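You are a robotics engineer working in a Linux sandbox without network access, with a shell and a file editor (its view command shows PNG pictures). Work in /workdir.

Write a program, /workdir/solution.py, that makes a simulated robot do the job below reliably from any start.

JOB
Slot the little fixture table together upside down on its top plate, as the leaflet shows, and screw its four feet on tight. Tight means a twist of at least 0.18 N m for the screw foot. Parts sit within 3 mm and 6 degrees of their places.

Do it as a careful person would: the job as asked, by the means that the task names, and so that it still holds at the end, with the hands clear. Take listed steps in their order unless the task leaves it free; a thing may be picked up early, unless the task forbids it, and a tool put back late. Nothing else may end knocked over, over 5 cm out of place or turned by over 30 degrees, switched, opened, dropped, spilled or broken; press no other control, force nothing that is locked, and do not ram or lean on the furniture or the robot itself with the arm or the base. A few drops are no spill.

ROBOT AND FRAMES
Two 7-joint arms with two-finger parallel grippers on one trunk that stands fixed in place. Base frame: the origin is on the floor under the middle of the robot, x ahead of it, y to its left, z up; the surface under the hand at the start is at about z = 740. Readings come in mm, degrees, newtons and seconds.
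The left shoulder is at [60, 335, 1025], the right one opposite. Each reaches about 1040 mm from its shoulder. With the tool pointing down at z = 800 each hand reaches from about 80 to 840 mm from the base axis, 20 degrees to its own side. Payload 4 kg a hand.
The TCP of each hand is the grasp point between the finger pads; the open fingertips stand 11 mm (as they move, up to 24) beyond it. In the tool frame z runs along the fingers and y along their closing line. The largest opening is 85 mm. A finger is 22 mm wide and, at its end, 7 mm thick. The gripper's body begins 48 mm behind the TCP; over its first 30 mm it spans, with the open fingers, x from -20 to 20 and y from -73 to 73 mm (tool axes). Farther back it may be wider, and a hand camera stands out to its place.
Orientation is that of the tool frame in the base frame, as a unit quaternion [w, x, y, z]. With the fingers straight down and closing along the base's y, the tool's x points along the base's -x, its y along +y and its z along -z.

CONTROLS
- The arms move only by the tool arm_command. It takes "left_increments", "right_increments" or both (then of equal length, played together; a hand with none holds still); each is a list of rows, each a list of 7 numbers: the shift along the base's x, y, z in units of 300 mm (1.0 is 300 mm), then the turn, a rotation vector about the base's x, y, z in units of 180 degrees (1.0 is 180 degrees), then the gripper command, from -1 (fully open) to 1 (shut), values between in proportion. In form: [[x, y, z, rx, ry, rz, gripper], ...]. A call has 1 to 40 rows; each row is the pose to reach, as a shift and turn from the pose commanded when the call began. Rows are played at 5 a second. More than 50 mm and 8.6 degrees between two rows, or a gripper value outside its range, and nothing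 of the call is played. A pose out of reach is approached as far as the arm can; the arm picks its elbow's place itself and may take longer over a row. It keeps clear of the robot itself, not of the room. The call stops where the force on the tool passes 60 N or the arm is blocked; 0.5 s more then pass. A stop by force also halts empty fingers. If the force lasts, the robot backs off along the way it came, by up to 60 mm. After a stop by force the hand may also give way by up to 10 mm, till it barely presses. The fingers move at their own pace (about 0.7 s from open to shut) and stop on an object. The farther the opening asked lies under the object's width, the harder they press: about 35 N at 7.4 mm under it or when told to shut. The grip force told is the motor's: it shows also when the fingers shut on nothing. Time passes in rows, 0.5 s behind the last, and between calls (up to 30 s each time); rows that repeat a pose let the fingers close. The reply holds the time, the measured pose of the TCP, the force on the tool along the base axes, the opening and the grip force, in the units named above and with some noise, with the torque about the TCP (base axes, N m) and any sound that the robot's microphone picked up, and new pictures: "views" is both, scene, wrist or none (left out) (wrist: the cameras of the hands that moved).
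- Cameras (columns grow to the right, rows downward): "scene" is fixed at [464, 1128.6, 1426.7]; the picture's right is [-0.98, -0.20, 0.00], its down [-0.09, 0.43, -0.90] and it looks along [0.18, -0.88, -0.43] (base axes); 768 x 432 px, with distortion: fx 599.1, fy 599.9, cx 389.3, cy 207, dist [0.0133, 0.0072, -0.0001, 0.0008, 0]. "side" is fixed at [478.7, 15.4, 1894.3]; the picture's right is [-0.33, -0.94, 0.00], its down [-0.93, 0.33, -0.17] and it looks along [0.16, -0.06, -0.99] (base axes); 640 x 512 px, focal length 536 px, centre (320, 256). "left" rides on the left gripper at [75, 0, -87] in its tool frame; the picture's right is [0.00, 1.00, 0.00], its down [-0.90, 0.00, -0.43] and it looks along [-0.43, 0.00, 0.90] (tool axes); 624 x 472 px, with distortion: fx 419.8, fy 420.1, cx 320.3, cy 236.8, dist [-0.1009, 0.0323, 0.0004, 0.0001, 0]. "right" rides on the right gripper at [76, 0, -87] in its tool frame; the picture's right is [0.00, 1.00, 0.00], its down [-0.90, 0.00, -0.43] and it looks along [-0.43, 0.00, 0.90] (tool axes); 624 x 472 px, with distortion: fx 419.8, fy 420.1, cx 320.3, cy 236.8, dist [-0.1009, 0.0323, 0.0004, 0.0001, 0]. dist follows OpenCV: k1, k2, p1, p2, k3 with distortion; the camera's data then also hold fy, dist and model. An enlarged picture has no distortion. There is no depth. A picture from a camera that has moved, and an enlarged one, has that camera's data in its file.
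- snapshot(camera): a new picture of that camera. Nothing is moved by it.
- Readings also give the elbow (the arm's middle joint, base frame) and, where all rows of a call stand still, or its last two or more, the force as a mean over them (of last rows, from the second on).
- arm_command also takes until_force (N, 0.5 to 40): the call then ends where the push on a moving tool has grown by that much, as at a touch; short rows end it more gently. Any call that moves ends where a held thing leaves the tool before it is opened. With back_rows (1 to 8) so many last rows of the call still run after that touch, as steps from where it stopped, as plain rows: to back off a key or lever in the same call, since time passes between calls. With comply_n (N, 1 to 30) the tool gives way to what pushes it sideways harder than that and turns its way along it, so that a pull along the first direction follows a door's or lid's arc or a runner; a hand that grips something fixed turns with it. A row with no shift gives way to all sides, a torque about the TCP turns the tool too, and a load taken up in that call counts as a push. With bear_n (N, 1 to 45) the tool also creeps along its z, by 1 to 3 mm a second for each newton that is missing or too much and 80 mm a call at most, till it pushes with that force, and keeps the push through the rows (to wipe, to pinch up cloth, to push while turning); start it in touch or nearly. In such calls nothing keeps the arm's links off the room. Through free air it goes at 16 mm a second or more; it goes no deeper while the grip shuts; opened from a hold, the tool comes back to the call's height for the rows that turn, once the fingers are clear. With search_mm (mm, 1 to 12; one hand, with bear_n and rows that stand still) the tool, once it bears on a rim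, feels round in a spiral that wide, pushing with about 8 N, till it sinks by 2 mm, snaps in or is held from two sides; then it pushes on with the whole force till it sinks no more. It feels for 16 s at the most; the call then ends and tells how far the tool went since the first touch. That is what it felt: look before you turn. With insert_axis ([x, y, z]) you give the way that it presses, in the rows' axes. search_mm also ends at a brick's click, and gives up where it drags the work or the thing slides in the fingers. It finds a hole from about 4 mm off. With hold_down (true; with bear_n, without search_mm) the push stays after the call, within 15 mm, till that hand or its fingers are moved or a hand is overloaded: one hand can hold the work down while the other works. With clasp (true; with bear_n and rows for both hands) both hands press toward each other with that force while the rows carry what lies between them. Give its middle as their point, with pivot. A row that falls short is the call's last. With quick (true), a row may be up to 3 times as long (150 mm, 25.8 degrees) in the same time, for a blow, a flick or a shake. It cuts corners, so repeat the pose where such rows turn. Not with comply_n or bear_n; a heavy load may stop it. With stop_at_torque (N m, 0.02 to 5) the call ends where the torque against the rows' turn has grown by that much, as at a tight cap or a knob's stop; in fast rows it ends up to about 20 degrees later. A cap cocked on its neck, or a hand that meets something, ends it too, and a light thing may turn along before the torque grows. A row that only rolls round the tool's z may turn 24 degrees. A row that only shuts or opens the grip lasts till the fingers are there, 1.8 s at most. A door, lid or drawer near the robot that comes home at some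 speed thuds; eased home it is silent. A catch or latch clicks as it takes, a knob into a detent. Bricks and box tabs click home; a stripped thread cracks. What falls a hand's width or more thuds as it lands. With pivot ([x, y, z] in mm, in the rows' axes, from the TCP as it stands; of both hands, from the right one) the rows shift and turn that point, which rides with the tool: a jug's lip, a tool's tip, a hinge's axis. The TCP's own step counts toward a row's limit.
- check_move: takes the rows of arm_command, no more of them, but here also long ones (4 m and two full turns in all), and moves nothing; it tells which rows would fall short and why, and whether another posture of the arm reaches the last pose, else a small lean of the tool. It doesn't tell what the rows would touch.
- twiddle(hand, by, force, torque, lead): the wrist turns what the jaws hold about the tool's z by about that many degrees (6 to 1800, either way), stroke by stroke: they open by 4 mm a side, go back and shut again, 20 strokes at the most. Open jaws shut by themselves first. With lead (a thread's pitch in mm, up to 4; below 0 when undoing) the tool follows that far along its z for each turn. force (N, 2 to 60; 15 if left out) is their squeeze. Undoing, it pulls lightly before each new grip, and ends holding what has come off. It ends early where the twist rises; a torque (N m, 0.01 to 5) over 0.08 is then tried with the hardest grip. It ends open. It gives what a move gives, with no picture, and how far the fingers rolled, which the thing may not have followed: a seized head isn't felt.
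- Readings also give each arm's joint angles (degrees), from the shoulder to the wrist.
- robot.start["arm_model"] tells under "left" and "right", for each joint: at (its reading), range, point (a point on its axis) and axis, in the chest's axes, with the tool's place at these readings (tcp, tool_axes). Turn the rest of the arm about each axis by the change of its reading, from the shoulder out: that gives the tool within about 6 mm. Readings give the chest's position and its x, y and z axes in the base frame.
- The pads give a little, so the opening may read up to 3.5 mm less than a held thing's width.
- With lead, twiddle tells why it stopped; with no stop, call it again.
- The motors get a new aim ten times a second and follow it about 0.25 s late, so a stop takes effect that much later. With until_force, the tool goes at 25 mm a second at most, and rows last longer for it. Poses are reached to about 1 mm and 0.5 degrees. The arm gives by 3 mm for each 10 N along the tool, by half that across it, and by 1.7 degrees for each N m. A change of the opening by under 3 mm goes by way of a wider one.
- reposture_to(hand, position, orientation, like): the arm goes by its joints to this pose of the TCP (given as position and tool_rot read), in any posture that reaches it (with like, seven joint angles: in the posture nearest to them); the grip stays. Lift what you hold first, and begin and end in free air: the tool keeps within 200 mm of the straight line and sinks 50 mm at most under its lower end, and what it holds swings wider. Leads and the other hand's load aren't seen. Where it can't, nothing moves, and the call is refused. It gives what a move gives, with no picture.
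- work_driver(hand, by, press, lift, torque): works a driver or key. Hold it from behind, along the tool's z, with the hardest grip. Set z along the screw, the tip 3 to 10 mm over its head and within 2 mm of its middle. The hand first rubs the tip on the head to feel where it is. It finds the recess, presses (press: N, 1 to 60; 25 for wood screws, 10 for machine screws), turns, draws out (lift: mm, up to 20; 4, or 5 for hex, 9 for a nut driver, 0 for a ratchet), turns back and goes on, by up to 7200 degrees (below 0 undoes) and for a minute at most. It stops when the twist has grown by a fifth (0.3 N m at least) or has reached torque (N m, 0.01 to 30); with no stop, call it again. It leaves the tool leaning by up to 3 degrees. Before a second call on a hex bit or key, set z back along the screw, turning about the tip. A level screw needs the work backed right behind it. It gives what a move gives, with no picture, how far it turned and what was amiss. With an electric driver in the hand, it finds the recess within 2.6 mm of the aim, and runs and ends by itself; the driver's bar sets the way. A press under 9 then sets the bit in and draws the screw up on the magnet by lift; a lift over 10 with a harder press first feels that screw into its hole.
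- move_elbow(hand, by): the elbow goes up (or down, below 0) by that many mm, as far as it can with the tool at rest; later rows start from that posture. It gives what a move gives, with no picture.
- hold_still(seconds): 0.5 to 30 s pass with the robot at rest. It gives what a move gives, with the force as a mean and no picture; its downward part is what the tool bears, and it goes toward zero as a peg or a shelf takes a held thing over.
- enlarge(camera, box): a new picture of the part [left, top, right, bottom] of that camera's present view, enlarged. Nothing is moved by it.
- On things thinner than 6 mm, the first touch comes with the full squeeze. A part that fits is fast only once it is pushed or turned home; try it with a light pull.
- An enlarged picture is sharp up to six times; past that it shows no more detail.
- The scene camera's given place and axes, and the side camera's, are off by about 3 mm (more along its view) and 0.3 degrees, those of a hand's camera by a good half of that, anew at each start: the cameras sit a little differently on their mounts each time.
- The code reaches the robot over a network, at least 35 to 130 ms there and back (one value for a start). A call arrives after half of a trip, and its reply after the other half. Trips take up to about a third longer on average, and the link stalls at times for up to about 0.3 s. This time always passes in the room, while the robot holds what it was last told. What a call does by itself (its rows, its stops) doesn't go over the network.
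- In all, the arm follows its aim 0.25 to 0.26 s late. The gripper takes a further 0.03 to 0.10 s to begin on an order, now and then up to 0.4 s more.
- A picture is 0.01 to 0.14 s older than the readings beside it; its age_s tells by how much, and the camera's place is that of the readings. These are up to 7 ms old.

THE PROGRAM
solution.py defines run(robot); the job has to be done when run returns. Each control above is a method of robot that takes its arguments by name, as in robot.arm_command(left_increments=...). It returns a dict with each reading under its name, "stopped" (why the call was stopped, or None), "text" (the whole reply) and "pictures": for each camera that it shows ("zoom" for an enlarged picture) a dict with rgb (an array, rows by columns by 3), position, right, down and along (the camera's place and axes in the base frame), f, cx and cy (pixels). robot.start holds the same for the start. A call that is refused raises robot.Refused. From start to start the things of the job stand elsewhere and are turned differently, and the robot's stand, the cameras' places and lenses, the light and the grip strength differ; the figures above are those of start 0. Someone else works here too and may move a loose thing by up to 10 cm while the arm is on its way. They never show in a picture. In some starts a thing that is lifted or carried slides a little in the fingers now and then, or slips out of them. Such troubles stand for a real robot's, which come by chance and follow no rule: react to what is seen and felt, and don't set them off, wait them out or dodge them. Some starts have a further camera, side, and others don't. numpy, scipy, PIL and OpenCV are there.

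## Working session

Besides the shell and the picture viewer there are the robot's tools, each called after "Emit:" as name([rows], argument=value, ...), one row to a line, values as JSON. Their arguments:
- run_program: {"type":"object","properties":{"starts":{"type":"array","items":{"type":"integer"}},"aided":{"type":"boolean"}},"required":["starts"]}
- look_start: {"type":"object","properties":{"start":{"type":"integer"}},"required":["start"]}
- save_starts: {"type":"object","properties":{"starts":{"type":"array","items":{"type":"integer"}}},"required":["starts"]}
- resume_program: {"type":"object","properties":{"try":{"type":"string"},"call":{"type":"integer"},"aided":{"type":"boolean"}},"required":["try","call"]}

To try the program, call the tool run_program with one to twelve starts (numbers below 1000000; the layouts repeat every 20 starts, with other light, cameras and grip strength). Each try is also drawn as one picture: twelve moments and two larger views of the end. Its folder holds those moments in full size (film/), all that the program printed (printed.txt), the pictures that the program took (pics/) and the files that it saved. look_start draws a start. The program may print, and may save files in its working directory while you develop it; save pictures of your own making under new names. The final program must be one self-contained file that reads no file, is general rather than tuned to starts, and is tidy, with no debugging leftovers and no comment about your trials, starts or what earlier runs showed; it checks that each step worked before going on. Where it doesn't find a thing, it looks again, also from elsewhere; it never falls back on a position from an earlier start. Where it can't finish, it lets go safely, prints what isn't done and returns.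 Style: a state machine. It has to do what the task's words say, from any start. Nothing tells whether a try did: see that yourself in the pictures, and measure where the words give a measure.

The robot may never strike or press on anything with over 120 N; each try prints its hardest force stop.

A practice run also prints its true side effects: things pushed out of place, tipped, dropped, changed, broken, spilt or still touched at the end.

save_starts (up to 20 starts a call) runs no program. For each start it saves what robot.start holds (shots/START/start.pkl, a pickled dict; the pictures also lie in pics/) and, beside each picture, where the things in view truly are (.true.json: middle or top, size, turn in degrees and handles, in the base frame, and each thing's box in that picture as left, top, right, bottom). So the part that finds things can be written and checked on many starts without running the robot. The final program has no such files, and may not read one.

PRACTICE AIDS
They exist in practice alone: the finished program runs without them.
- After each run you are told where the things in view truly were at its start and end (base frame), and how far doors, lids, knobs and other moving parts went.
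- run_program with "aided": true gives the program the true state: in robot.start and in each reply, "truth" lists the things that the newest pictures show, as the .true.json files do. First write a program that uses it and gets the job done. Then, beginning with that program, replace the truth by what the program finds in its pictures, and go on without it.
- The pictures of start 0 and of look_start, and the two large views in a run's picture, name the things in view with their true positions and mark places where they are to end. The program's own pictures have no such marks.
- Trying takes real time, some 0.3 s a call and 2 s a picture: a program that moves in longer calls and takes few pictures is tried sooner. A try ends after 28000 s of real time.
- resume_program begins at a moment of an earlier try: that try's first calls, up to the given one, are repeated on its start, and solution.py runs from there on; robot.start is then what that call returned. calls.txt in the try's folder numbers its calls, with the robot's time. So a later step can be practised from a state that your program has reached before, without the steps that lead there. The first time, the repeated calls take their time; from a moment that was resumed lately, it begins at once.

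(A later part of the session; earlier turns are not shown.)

```bash
cd /workdir; for d in runs/02[5-9]_* runs/03[0-3]_*; do f=$(ls -tr $d/pics | head -1); l=$(ls -t $d/pics | head -1); echo "$d calls $(wc -l < $d/calls.txt) sol $(date -r $d/solution.py +%H:%M) first $(date -r $d/pics/$f +%H:%M) last $(date -r $d/pics/$l +%H:%M) film $(date -r $d/film.png +%H:%M)"; done 2>/dev/null; for d in runs/00[5-9]_* runs/01[0-9]_*; do echo "$d calls $(wc -l < $d/calls.txt) sol $(date -r $d/solution.py +%H:%M) film $(date -r $d/film.png +%H:%M)"; done 2>/dev/null | awk '$3>900'; R=70 timeout 40 tools/spot 33 112 494 -491 756 1279 3073 42
```

```text
runs/025_start27 calls 366 sol 22:07 first 00:00 last 00:00 film 00:00
runs/025_start46 calls 345 sol 22:08 first 00:00 last 00:00 film 00:00
runs/026_start27 calls 354 sol 22:32 first 00:00 last 00:00 film 00:00
runs/026_start46 calls 380 sol 22:32 first 00:00 last 00:00 film 00:00
runs/027_start13 calls 1524 sol 22:57 first 00:00 last 00:00 film 00:00
runs/027_start19 calls 1591 sol 22:57 first 00:00 last 00:00 film 00:00
runs/027_start27 calls 1230 sol 22:57 first 00:00 last 00:00 film 00:00
runs/027_start34 calls 1720 sol 22:57 first 00:00 last 00:00 film 00:00
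runs/027_start46 calls 2125 sol 22:57 first 00:00 last 00:00 film 00:00
runs/027_start9 calls 1866 sol 22:57 first 00:00 last 00:00 film 00:00
runs/028_start39 calls 1269 sol 01:22 first 00:00 last 00:00 film 00:00
runs/028_start43 calls 1305 sol 01:22 first 00:00 last 00:00 film 00:00
runs/028_start47 calls 1117 sol 01:22 first 00:00 last 00:00 film 00:00
runs/028_start49 calls 1199 sol 01:22 first 00:00 last 00:00 film 00:00
runs/028_start54 calls 1241 sol 01:22 first 00:00 last 00:00 film 00:00
runs/028_start57 calls 1481 sol 01:22 first 00:00 last 00:00 film 00:00
runs/028_start62 calls 1116 sol 01:22 first 00:00 last 00:00 film 00:00
runs/028_start66 calls 1231 sol 01:22 first 00:00 last 00:00 film 00:00
runs/029_start60 calls 1482 sol 02:24 first 00:00 last 00:00 film 00:00
runs/029_start61 calls 1720 sol 02:23 first 00:00 last 00:00 film 00:00
runs/029_start64 calls 2112 sol 02:24 first 00:00 last 00:00 film 00:00
runs/029_start68 calls 2106 sol 02:23 first 00:00 last 00:00 film 00:00
runs/029_start70 calls 2027 sol 02:23 first 00:00 last 00:00 film 00:00
runs/029_start72 calls 1936 sol 02:23 first 00:00 last 00:00 film 00:00
runs/029_start75 calls 2067 sol 02:24 first 00:00 last 00:00 film 00:00
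runs/029_start78 calls 2386 sol 02:24 first 00:00 last 00:00 film 00:00
runs/030_start80 calls 1209 sol 04:13 first 00:00 last 00:00 film 00:00
runs/030_start81 calls 1186 sol 04:12 first 00:00 last 00:00 film 00:00
runs/030_start82 calls 1170 sol 04:12 first 00:00 last 00:00 film 00:00
runs/030_start83 calls 1593 sol 04:12 first 00:00 last 00:00 film 00:00
runs/030_start84 calls 1787 sol 04:12 first 00:00 last 00:00 film 00:00
runs/030_start85 calls 1348 sol 04:13 first 00:00 last 00:00 film 00:00
runs/030_start86 calls 1602 sol 04:13 first 00:00 last 00:00 film 00:00
runs/030_start87 calls 1375 sol 04:13 first 00:00 last 00:00 film 00:00
runs/031_start88 calls 1285 sol 05:27 first 00:00 last 00:00 film 00:00
runs/031_start89 calls 1371 sol 05:28 first 00:00 last 00:00 film 00:00
runs/031_start90 calls 1150 sol 05:27 first 00:00 last 00:00 film 00:00
runs/031_start91 calls 1340 sol 05:28 first 00:00 last 00:00 film 00:00
runs/031_start92 calls 2536 sol 05:27 first 00:00 last 00:00 film 00:00
runs/031_start93 calls 1274 sol 05:27 first 00:00 last 00:00 film 00:00
runs/031_start94 calls 1291 sol 05:28 first 00:00 last 00:00 film 00:00
runs/031_start95 calls 1579 sol 05:28 first 00:00 last 00:00 film 00:00
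runs/032_start104 calls 1165 sol 07:23 first 00:00 last 00:00 film 00:00
runs/032_start112 calls 2030 sol 07:23 first 00:00 last 00:00 film 00:00
runs/032_start113 calls 1113 sol 07:23 first 00:00 last 00:00 film 00:00
runs/032_start96 calls 1154 sol 07:22 first 00:00 last 00:00 film 00:00
runs/032_start97 calls 1756 sol 07:22 first 00:00 last 00:00 film 00:00
runs/032_start98 calls 1133 sol 07:22 first 00:00 last 00:00 film 00:00
runs/032_start99 calls 1111 sol 07:22 first 00:00 last 00:00 film 00:00
runs/033_start112 calls 4351 sol 08:23 first 00:00 last 00:00 film 00:00
[1345, 1368, 1371, 1404, 1449, 1452, 1608, 1611, 1644, 1647, 1766, 1769, 1772, 1802, 1805, 1861, 1864, 1897, 1900, 1909, 1912, 1993, 1996, 1999, 2029, 2032, 2035, 2105, 2108, 2143, 2146, 2219, 2222, 2256, 2259, 2262, 2314, 2317, 2351, 2354, 2390, 2461, 2464, 2498, 2501, 2573, 2576, 2579, 2609, 2612, 2690, 2693, 2727, 2730, 2781, 2784, 2817, 2820, 2823, 2874, 2877, 2910, 2913, 3009, 3012, 3021, 3024, 3046, 3049]
```

View /workdir/v/a.png

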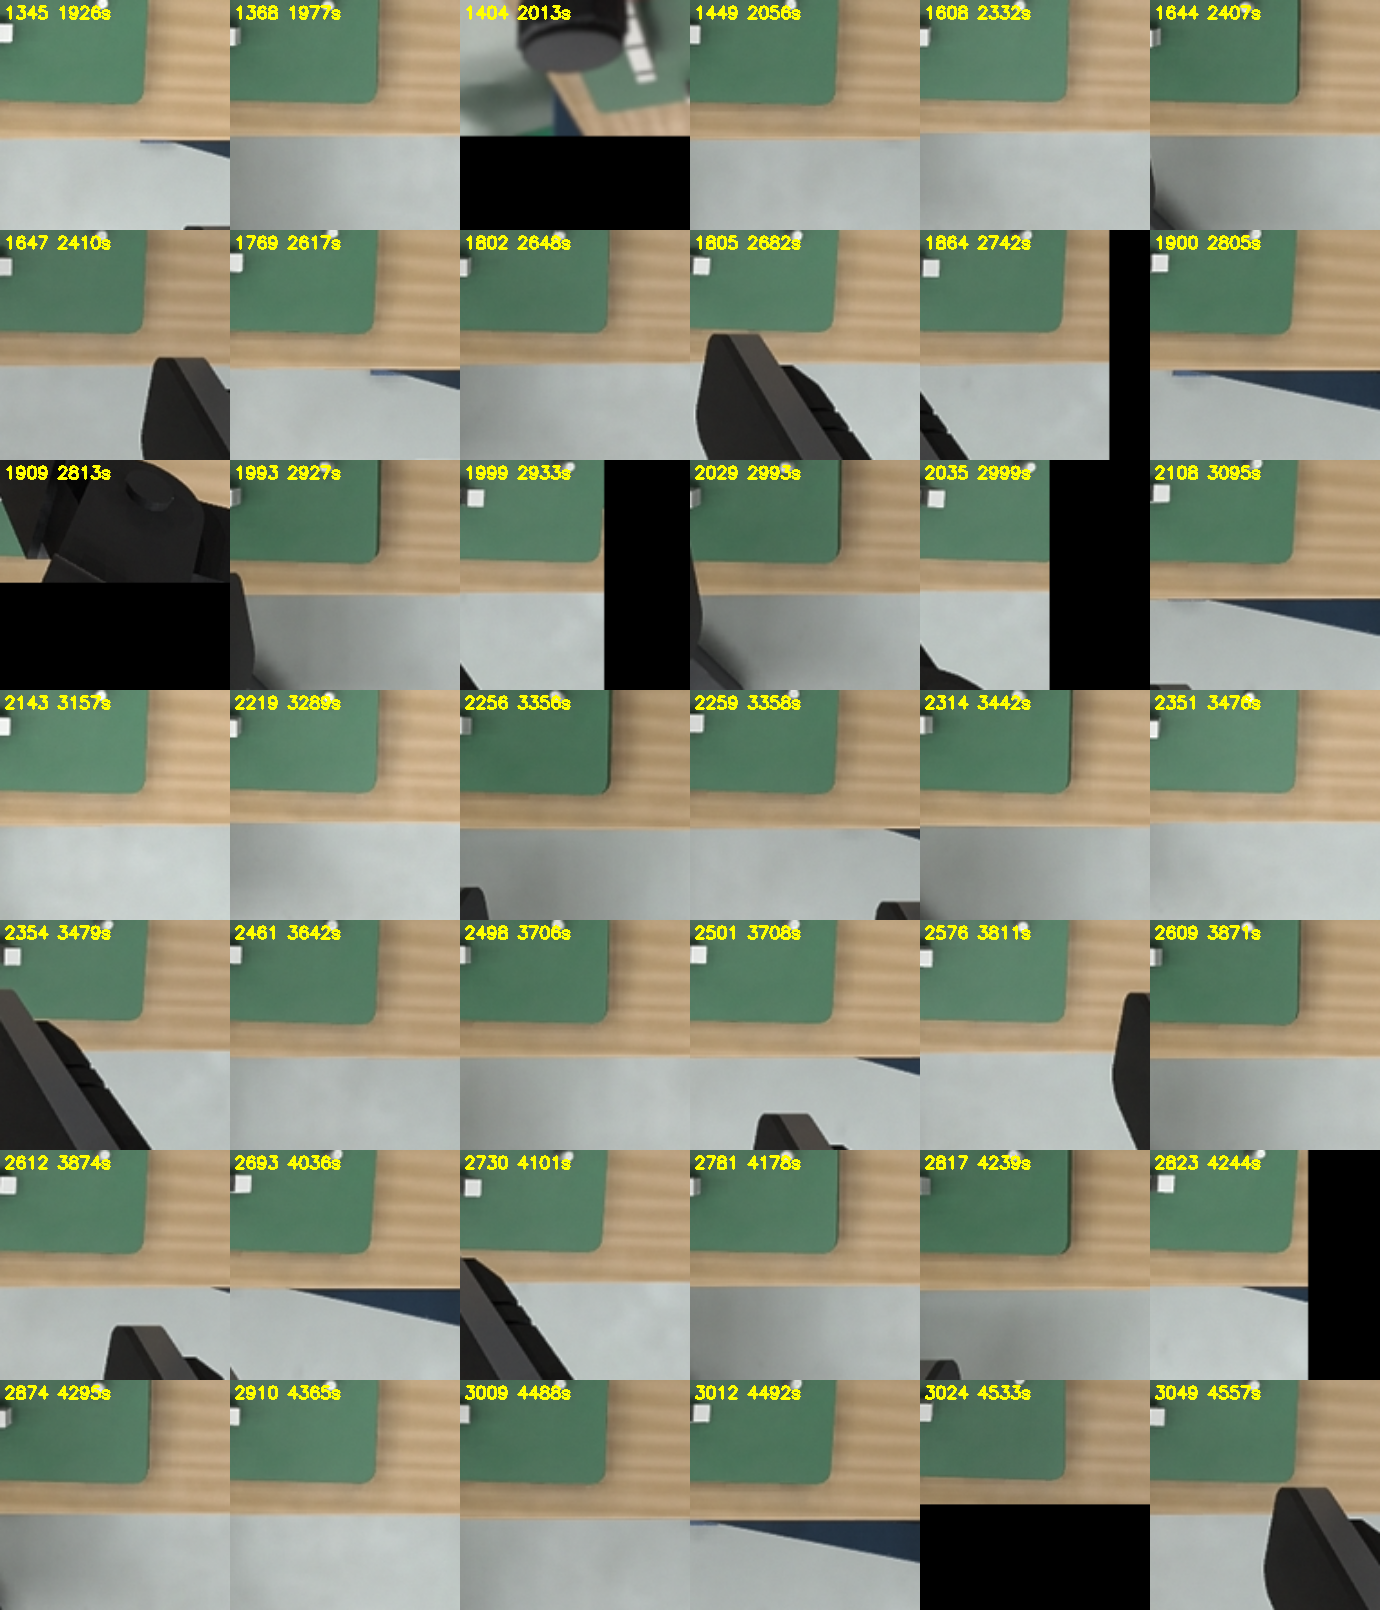

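```bash
cd /workdir; R=70 timeout 40 tools/spot 33 112 494 -491 756 1 1345 36
```

```text
[1345]
```

View /workdir/v/a.png

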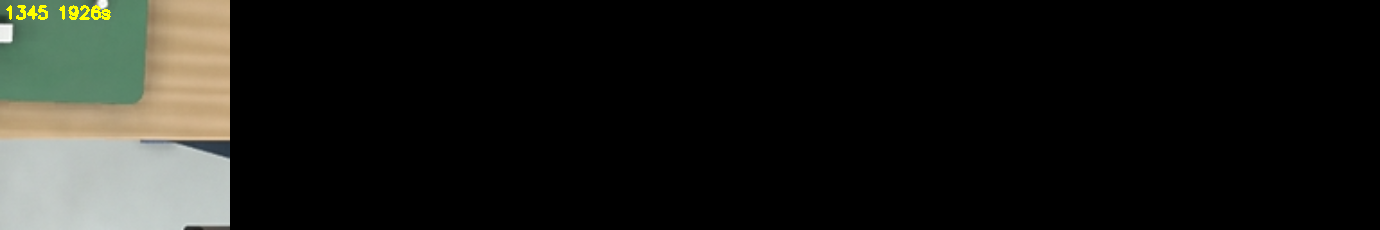

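```bash
cd /workdir; d=runs/033_start112; uniq -c $d/printed.txt | head -30; ls $d/pics | grep png | sort -n | head -5; ls $d/pics | grep png | wc -l; ls $d/film; sed -n '1279,1283p' $d/calls.txt; cat tools/spot | head -30
```

```text
     14 Setback: no cross rib is to be seen.
      4 Setback: no stub leg is to be seen.
      1 Setback: no hand can take the screw foot.
      8 Setback: no stub leg is to be seen.
      1 Not done: 4 x stub leg not fitted.
      1 Not done: 2 x tie bar not fitted.
      1 Not done: 4 x screw foot not fitted.
1345_zoom.png
1346_left.png
1347_right.png
1350_zoom.png
1353_zoom.png
863
00_0s.png
01_92s.png
02_301s.png
03_579s.png
04_982s.png
05_1490s.png
06_2316s.png
07_3052s.png
08_3770s.png
09_4424s.png
10_5441s.png
11_6677s.png
1279 1857.9 s snapshot
1280 1858.1 s snapshot
1281 1858.2 s check_move
1282 1860.2 s arm_command
1283 1860.5 s enlarge
#!/usr/bin/env python3
"spot RUN START x y z first last [n]: crops round a point in a clean run's pictures"
import sys,glob,cv2,json,os,numpy as np
sys.path.insert(0,'/workdir/tools'); from mont import mont
r,s,x,y,z,a,b,*m=map(int,sys.argv[1:]); d='/workdir/runs/%03d_start%d'%(r,s); c=np.array([x,y,z],float); ims=[]
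T={int(l.split()[0]):l.split()[1] for l in open(d+'/calls.txt') if l.split() and l.split()[0].isdigit()}
for n in sorted(int(f.split('/')[-1].split('_')[0]) for f in glob.glob(d+'/pics/*_zoom.png')):
    if not a<=n<=b: continue
    j=json.load(open(d+'/pics/%03d_zoom.json'%n)); l=np.array([j['right'],j['down'],j['along']])@(c-j['position'])
    if l[2]<20: continue
    u=(l[:2]/l[2]*j['f']+[j['cx'],j['cy']]).astype(int)
    if not(5<u[0]<619 and 5<u[1]<467): continue
    ims.append((n,u,int(float(os.environ.get('R',60))*j['f']/l[2])))
print([i[0] for i in ims]); k=m[0] if m else 18
if len(ims)>k: ims=[ims[i] for i in np.linspace(0,len(ims)-1,k).astype(int)]
out=[]
for n,u,h in ims:
    im=cv2.resize(cv2.copyMakeBorder(cv2.imread(d+'/pics/%03d_zoom.png'%n),h,h,h,h,0)[u[1]:u[1]+2*h,u[0]:u[0]+2*h],(230,230)); cv2.putText(im,'%d %ss'%(n,T[n].split('.')[0]),(4,18),0,.55,(0,255,255),2); out.append(im)
cv2.imwrite('/workdir/v/a.png',mont(out,6,None))
```

View /workdir/runs/033_start112/film.png

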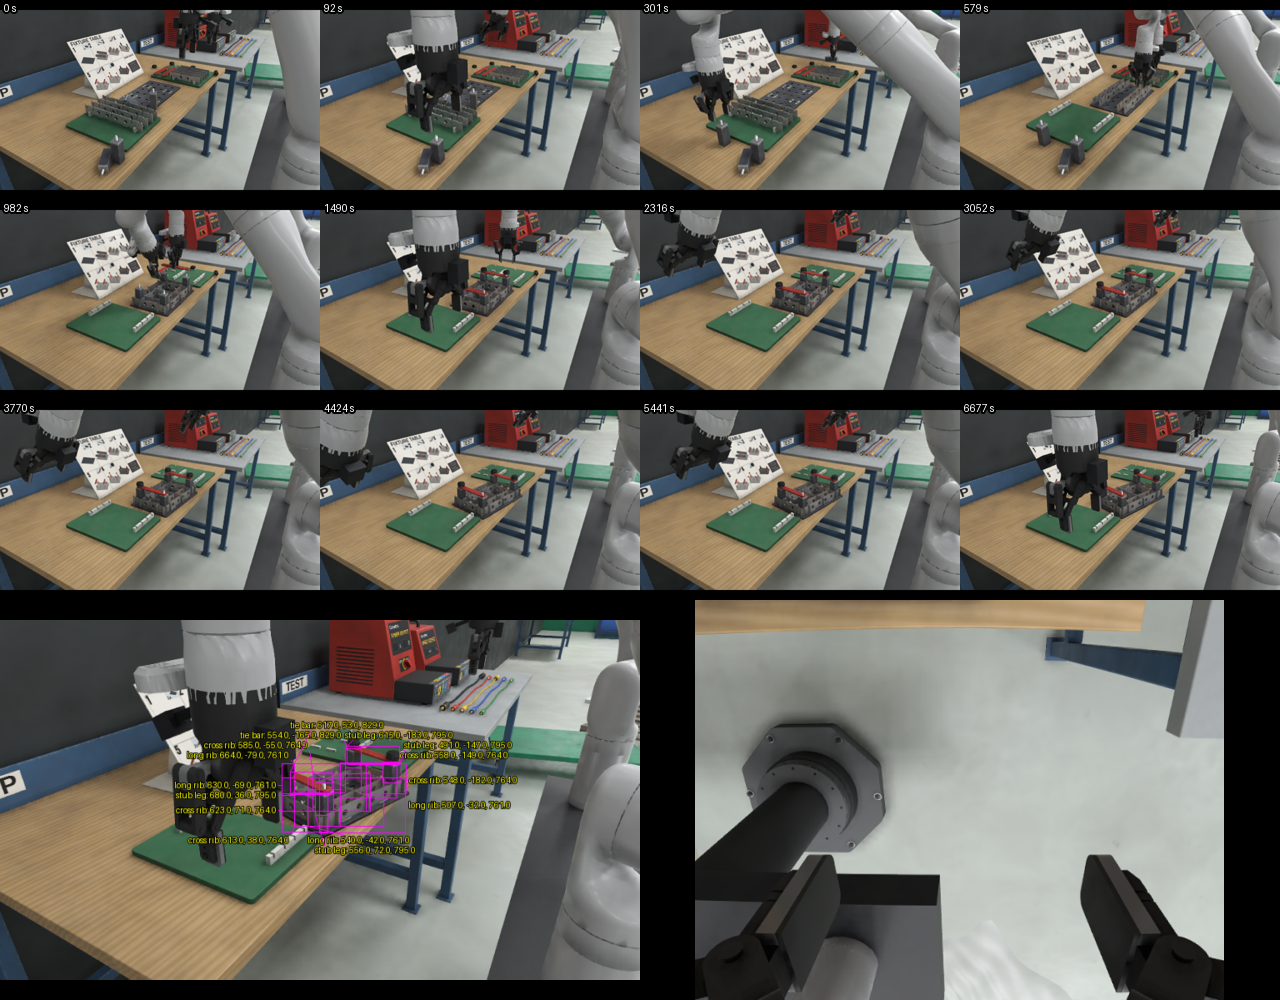

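Emit:
run_program(starts=[132,101,110])

```text
start 132: the program ran to its end; ended at 4073 s after 2724 calls; force stops 0; side effects: screw foot on the floor; picture: runs/034_start132/film.png
truly, at the start (base frame, mm): long rib middle [680.0, 250.0, 775.0], turned 0.0 degrees; long rib middle [680.0, 215.0, 775.0], turned 0.0 degrees; long rib middle [680.0, 180.0, 775.0], turned 0.0 degrees; long rib middle [680.0, 146.0, 775.0], turned 0.0 degrees; cross rib middle [614.0, -281.0, 774.0], turned -2.0 degrees; cross rib middle [613.0, -316.0, 774.0], turned -2.0 degrees; cross rib middle [612.0, -351.0, 774.0], turned -2.0 degrees; cross rib middle [611.0, -386.0, 774.0], turned -2.0 degrees; cross rib middle [610.0, -421.0, 774.0], turned -2.0 degrees; stub leg middle [547.0, 433.0, 755.0], turned 31.0 degrees; stub leg middle [691.0, 118.0, 787.0], turned -90.0 degrees; stub leg middle [527.0, 396.0, 789.0], turned 6.0 degrees; stub leg middle [604.0, 64.0, 795.0], turned 113.0 degrees; tie bar middle [750.0, -354.0, 762.0], turned -92.0 degrees; tie bar middle [804.0, -356.0, 762.0], turned -92.0 degrees; screw foot middle [812.0, -510.0, 761.0], turned -175.0 degrees
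truly, at the end (base frame, mm): long rib middle [575.0, -59.0, 761.0], turned -90.0 degrees; long rib middle [540.0, -59.0, 761.0], turned -90.0 degrees; long rib middle [669.0, -60.0, 761.0], turned -90.0 degrees; long rib middle [704.0, -60.0, 761.0], turned -90.0 degrees; cross rib middle [622.0, 72.0, 764.0], turned 0.0 degrees; cross rib middle [622.0, 37.0, 764.0], turned 0.0 degrees; cross rib middle [622.0, -60.0, 764.0], turned 0.0 degrees; cross rib middle [622.0, -156.0, 764.0], turned 0.0 degrees; cross rib middle [622.0, -192.0, 764.0], turned 0.0 degrees; stub leg middle [558.0, 55.0, 795.0], turned -180.0 degrees; stub leg middle [557.0, -174.0, 795.0], turned -93.0 degrees; stub leg middle [686.0, 55.0, 795.0], turned -2.0 degrees; stub leg middle [686.0, -174.0, 795.0], turned 177.0 degrees; tie bar middle [623.0, -175.0, 829.0], turned -180.0 degrees; tie bar middle [622.0, 56.0, 829.0], turned 0.0 degrees; screw foot middle [686.0, 55.0, 841.0], turned 10.0 degrees
Setback: the stub leg slipped out of the left hand.
Setback: the screw foot slipped out of the right hand.
Setback: no screw foot is to be seen.
Setback: no screw foot is to be seen.
Setback: no screw foot is to be seen.
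Setback: no screw foot is to be seen.
Setback: no screw foot is to be seen.
Setback: no screw foot is to be seen.
Setback: no screw foot is to be seen.
Setback: no screw foot is to be seen.
Setback: no screw foot is to be seen.
Setback: no screw foot is to be seen.
Setback: no screw foot is to be seen.
Setback: no screw foot is to be seen.
Setback: no screw foot is to be seen.
Not done: 1 x screw foot not fitted.

start 101: the program ran to its end; ended at 2431 s after 1557 calls; force stops 0; side effects: none; picture: runs/034_start101/film.png
truly, at the start (base frame, mm): long rib middle [672.0, 396.0, 775.0], turned 2.0 degrees; long rib middle [673.0, 361.0, 775.0], turned 2.0 degrees; long rib middle [675.0, 326.0, 775.0], turned 2.0 degrees; long rib middle [676.0, 291.0, 775.0], turned 2.0 degrees; cross rib middle [635.0, -165.0, 774.0], turned 0.0 degrees; cross rib middle [635.0, -200.0, 774.0], turned 0.0 degrees; cross rib middle [635.0, -235.0, 774.0], turned 0.0 degrees; cross rib middle [635.0, -270.0, 774.0], turned 0.0 degrees; cross rib middle [635.0, -305.0, 774.0], turned 0.0 degrees; stub leg middle [563.0, 195.0, 789.0], turned -148.0 degrees; stub leg middle [751.0, 177.0, 761.0], turned -5.0 degrees; stub leg middle [496.0, 458.0, 789.0], turned 146.0 degrees; stub leg middle [595.0, 436.0, 801.0], turned 15.0 degrees; tie bar middle [773.0, -235.0, 762.0], turned -90.0 degrees; tie bar middle [827.0, -235.0, 762.0], turned -90.0 degrees; screw foot middle [502.0, -368.0, 749.0], turned 73.0 degrees
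truly, at the end (base frame, mm): long rib middle [747.0, 40.0, 761.0], turned -90.0 degrees; long rib middle [654.0, 39.0, 761.0], turned -90.0 degrees; long rib middle [618.0, 39.0, 761.0], turned -90.0 degrees; long rib middle [782.0, 40.0, 761.0], turned -90.0 degrees; cross rib middle [701.0, 136.0, 764.0], turned 0.0 degrees; cross rib middle [701.0, 172.0, 764.0], turned -180.0 degrees; cross rib middle [701.0, 39.0, 764.0], turned 0.0 degrees; cross rib middle [701.0, -57.0, 764.0], turned 0.0 degrees; cross rib middle [701.0, -93.0, 764.0], turned 0.0 degrees; stub leg middle [636.0, -76.0, 795.0], turned -92.0 degrees; stub leg middle [636.0, 153.0, 795.0], turned 178.0 degrees; stub leg middle [765.0, 155.0, 795.0], turned 89.0 degrees; stub leg middle [765.0, -75.0, 795.0], turned -2.0 degrees; tie bar middle [700.0, -75.0, 829.0], turned -178.0 degrees; tie bar middle [700.0, 153.0, 829.0], turned 1.0 degrees; screw foot middle [765.0, -75.0, 841.0], turned 165.0 degrees
Setback: the stub leg slipped out of the right hand.
Setback: the long rib slipped out of the left hand.
Setback: the cross rib slipped out of the right hand.
Setback: the stub leg slipped out of the left hand.

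start 110: the program ran to its end; ended at 1628 s after 1119 calls; force stops 0; side effects: none; picture: runs/034_start110/film.png
truly, at the start (base frame, mm): long rib middle [680.0, 250.0, 775.0], turned 0.0 degrees; long rib middle [680.0, 215.0, 775.0], turned 0.0 degrees; long rib middle [680.0, 180.0, 775.0], turned 0.0 degrees; long rib middle [680.0, 146.0, 775.0], turned 0.0 degrees; cross rib middle [643.0, -269.0, 774.0], turned -1.0 degrees; cross rib middle [642.0, -304.0, 774.0], turned -1.0 degrees; cross rib middle [641.0, -339.0, 774.0], turned -1.0 degrees; cross rib middle [640.0, -374.0, 774.0], turned -1.0 degrees; cross rib middle [639.0, -409.0, 774.0], turned -1.0 degrees; stub leg middle [632.0, 389.0, 789.0], turned 106.0 degrees; stub leg middle [624.0, 122.0, 789.0], turned -178.0 degrees; stub leg middle [783.0, 48.0, 795.0], turned -130.0 degrees; stub leg middle [840.0, 393.0, 789.0], turned -14.0 degrees; tie bar middle [779.0, -342.0, 762.0], turned -91.0 degrees; tie bar middle [833.0, -343.0, 762.0], turned -91.0 degrees; screw foot middle [556.0, -448.0, 761.0], turned -158.0 degrees
truly, at the end (base frame, mm): long rib middle [652.0, -58.0, 761.0], turned -90.0 degrees; long rib middle [617.0, -58.0, 761.0], turned -90.0 degrees; long rib middle [746.0, -57.0, 761.0], turned -90.0 degrees; long rib middle [782.0, -57.0, 761.0], turned -90.0 degrees; cross rib middle [698.0, 75.0, 764.0], turned 1.0 degrees; cross rib middle [699.0, 40.0, 764.0], turned 0.0 degrees; cross rib middle [699.0, -57.0, 764.0], turned 0.0 degrees; cross rib middle [700.0, -154.0, 764.0], turned 1.0 degrees; cross rib middle [700.0, -190.0, 764.0], turned 1.0 degrees; stub leg middle [634.0, 56.0, 795.0], turned 90.0 degrees; stub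 leg middle [763.0, 58.0, 795.0], turned 89.0 degrees; stub leg middle [765.0, -171.0, 795.0], turned 179.0 degrees; stub leg middle [635.0, -173.0, 795.0], turned -92.0 degrees; tie bar middle [701.0, -173.0, 829.0], turned -179.0 degrees; tie bar middle [699.0, 56.0, 829.0], turned 1.0 degrees; screw foot middle [634.0, 56.0, 841.0], turned -42.0 degrees
```

```bash
cd /workdir; cmp solution.py runs/034_start110/solution.py && echo same; timeout 15 tools/ends 34
```

```text
same
```

View /workdir/v/a.png

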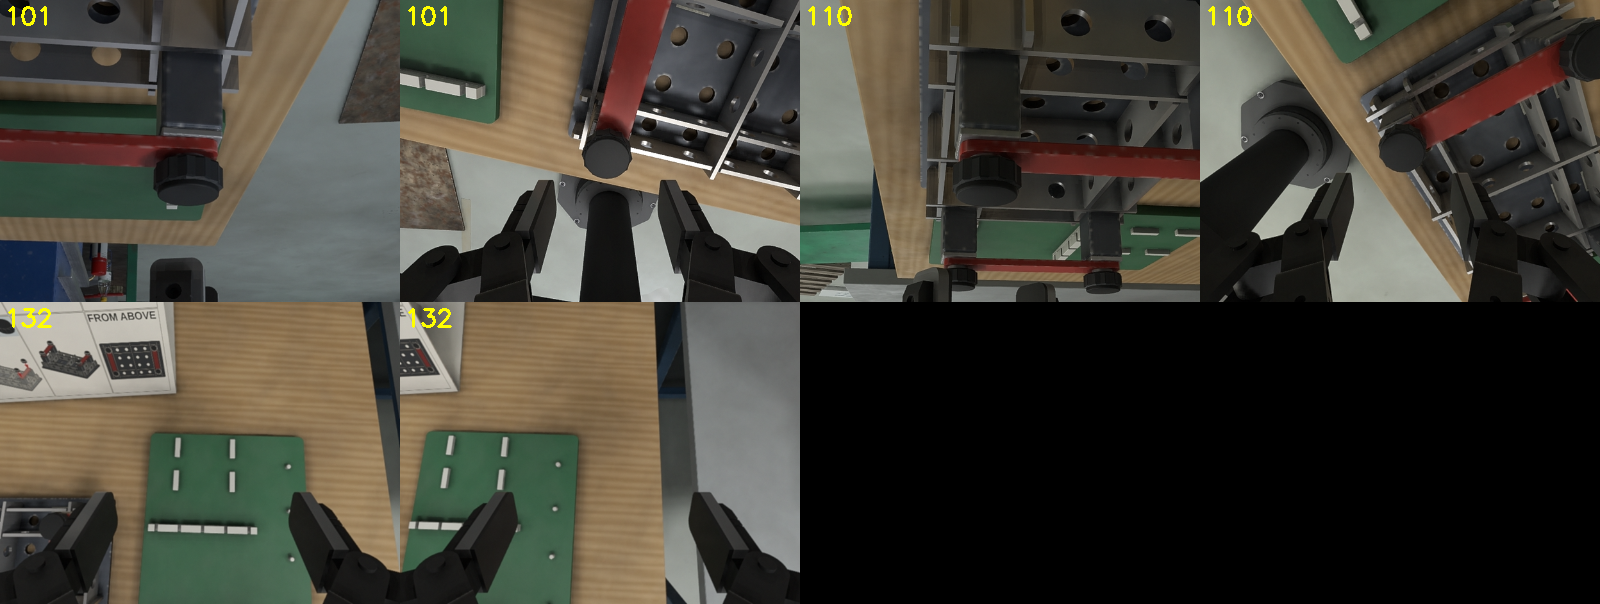

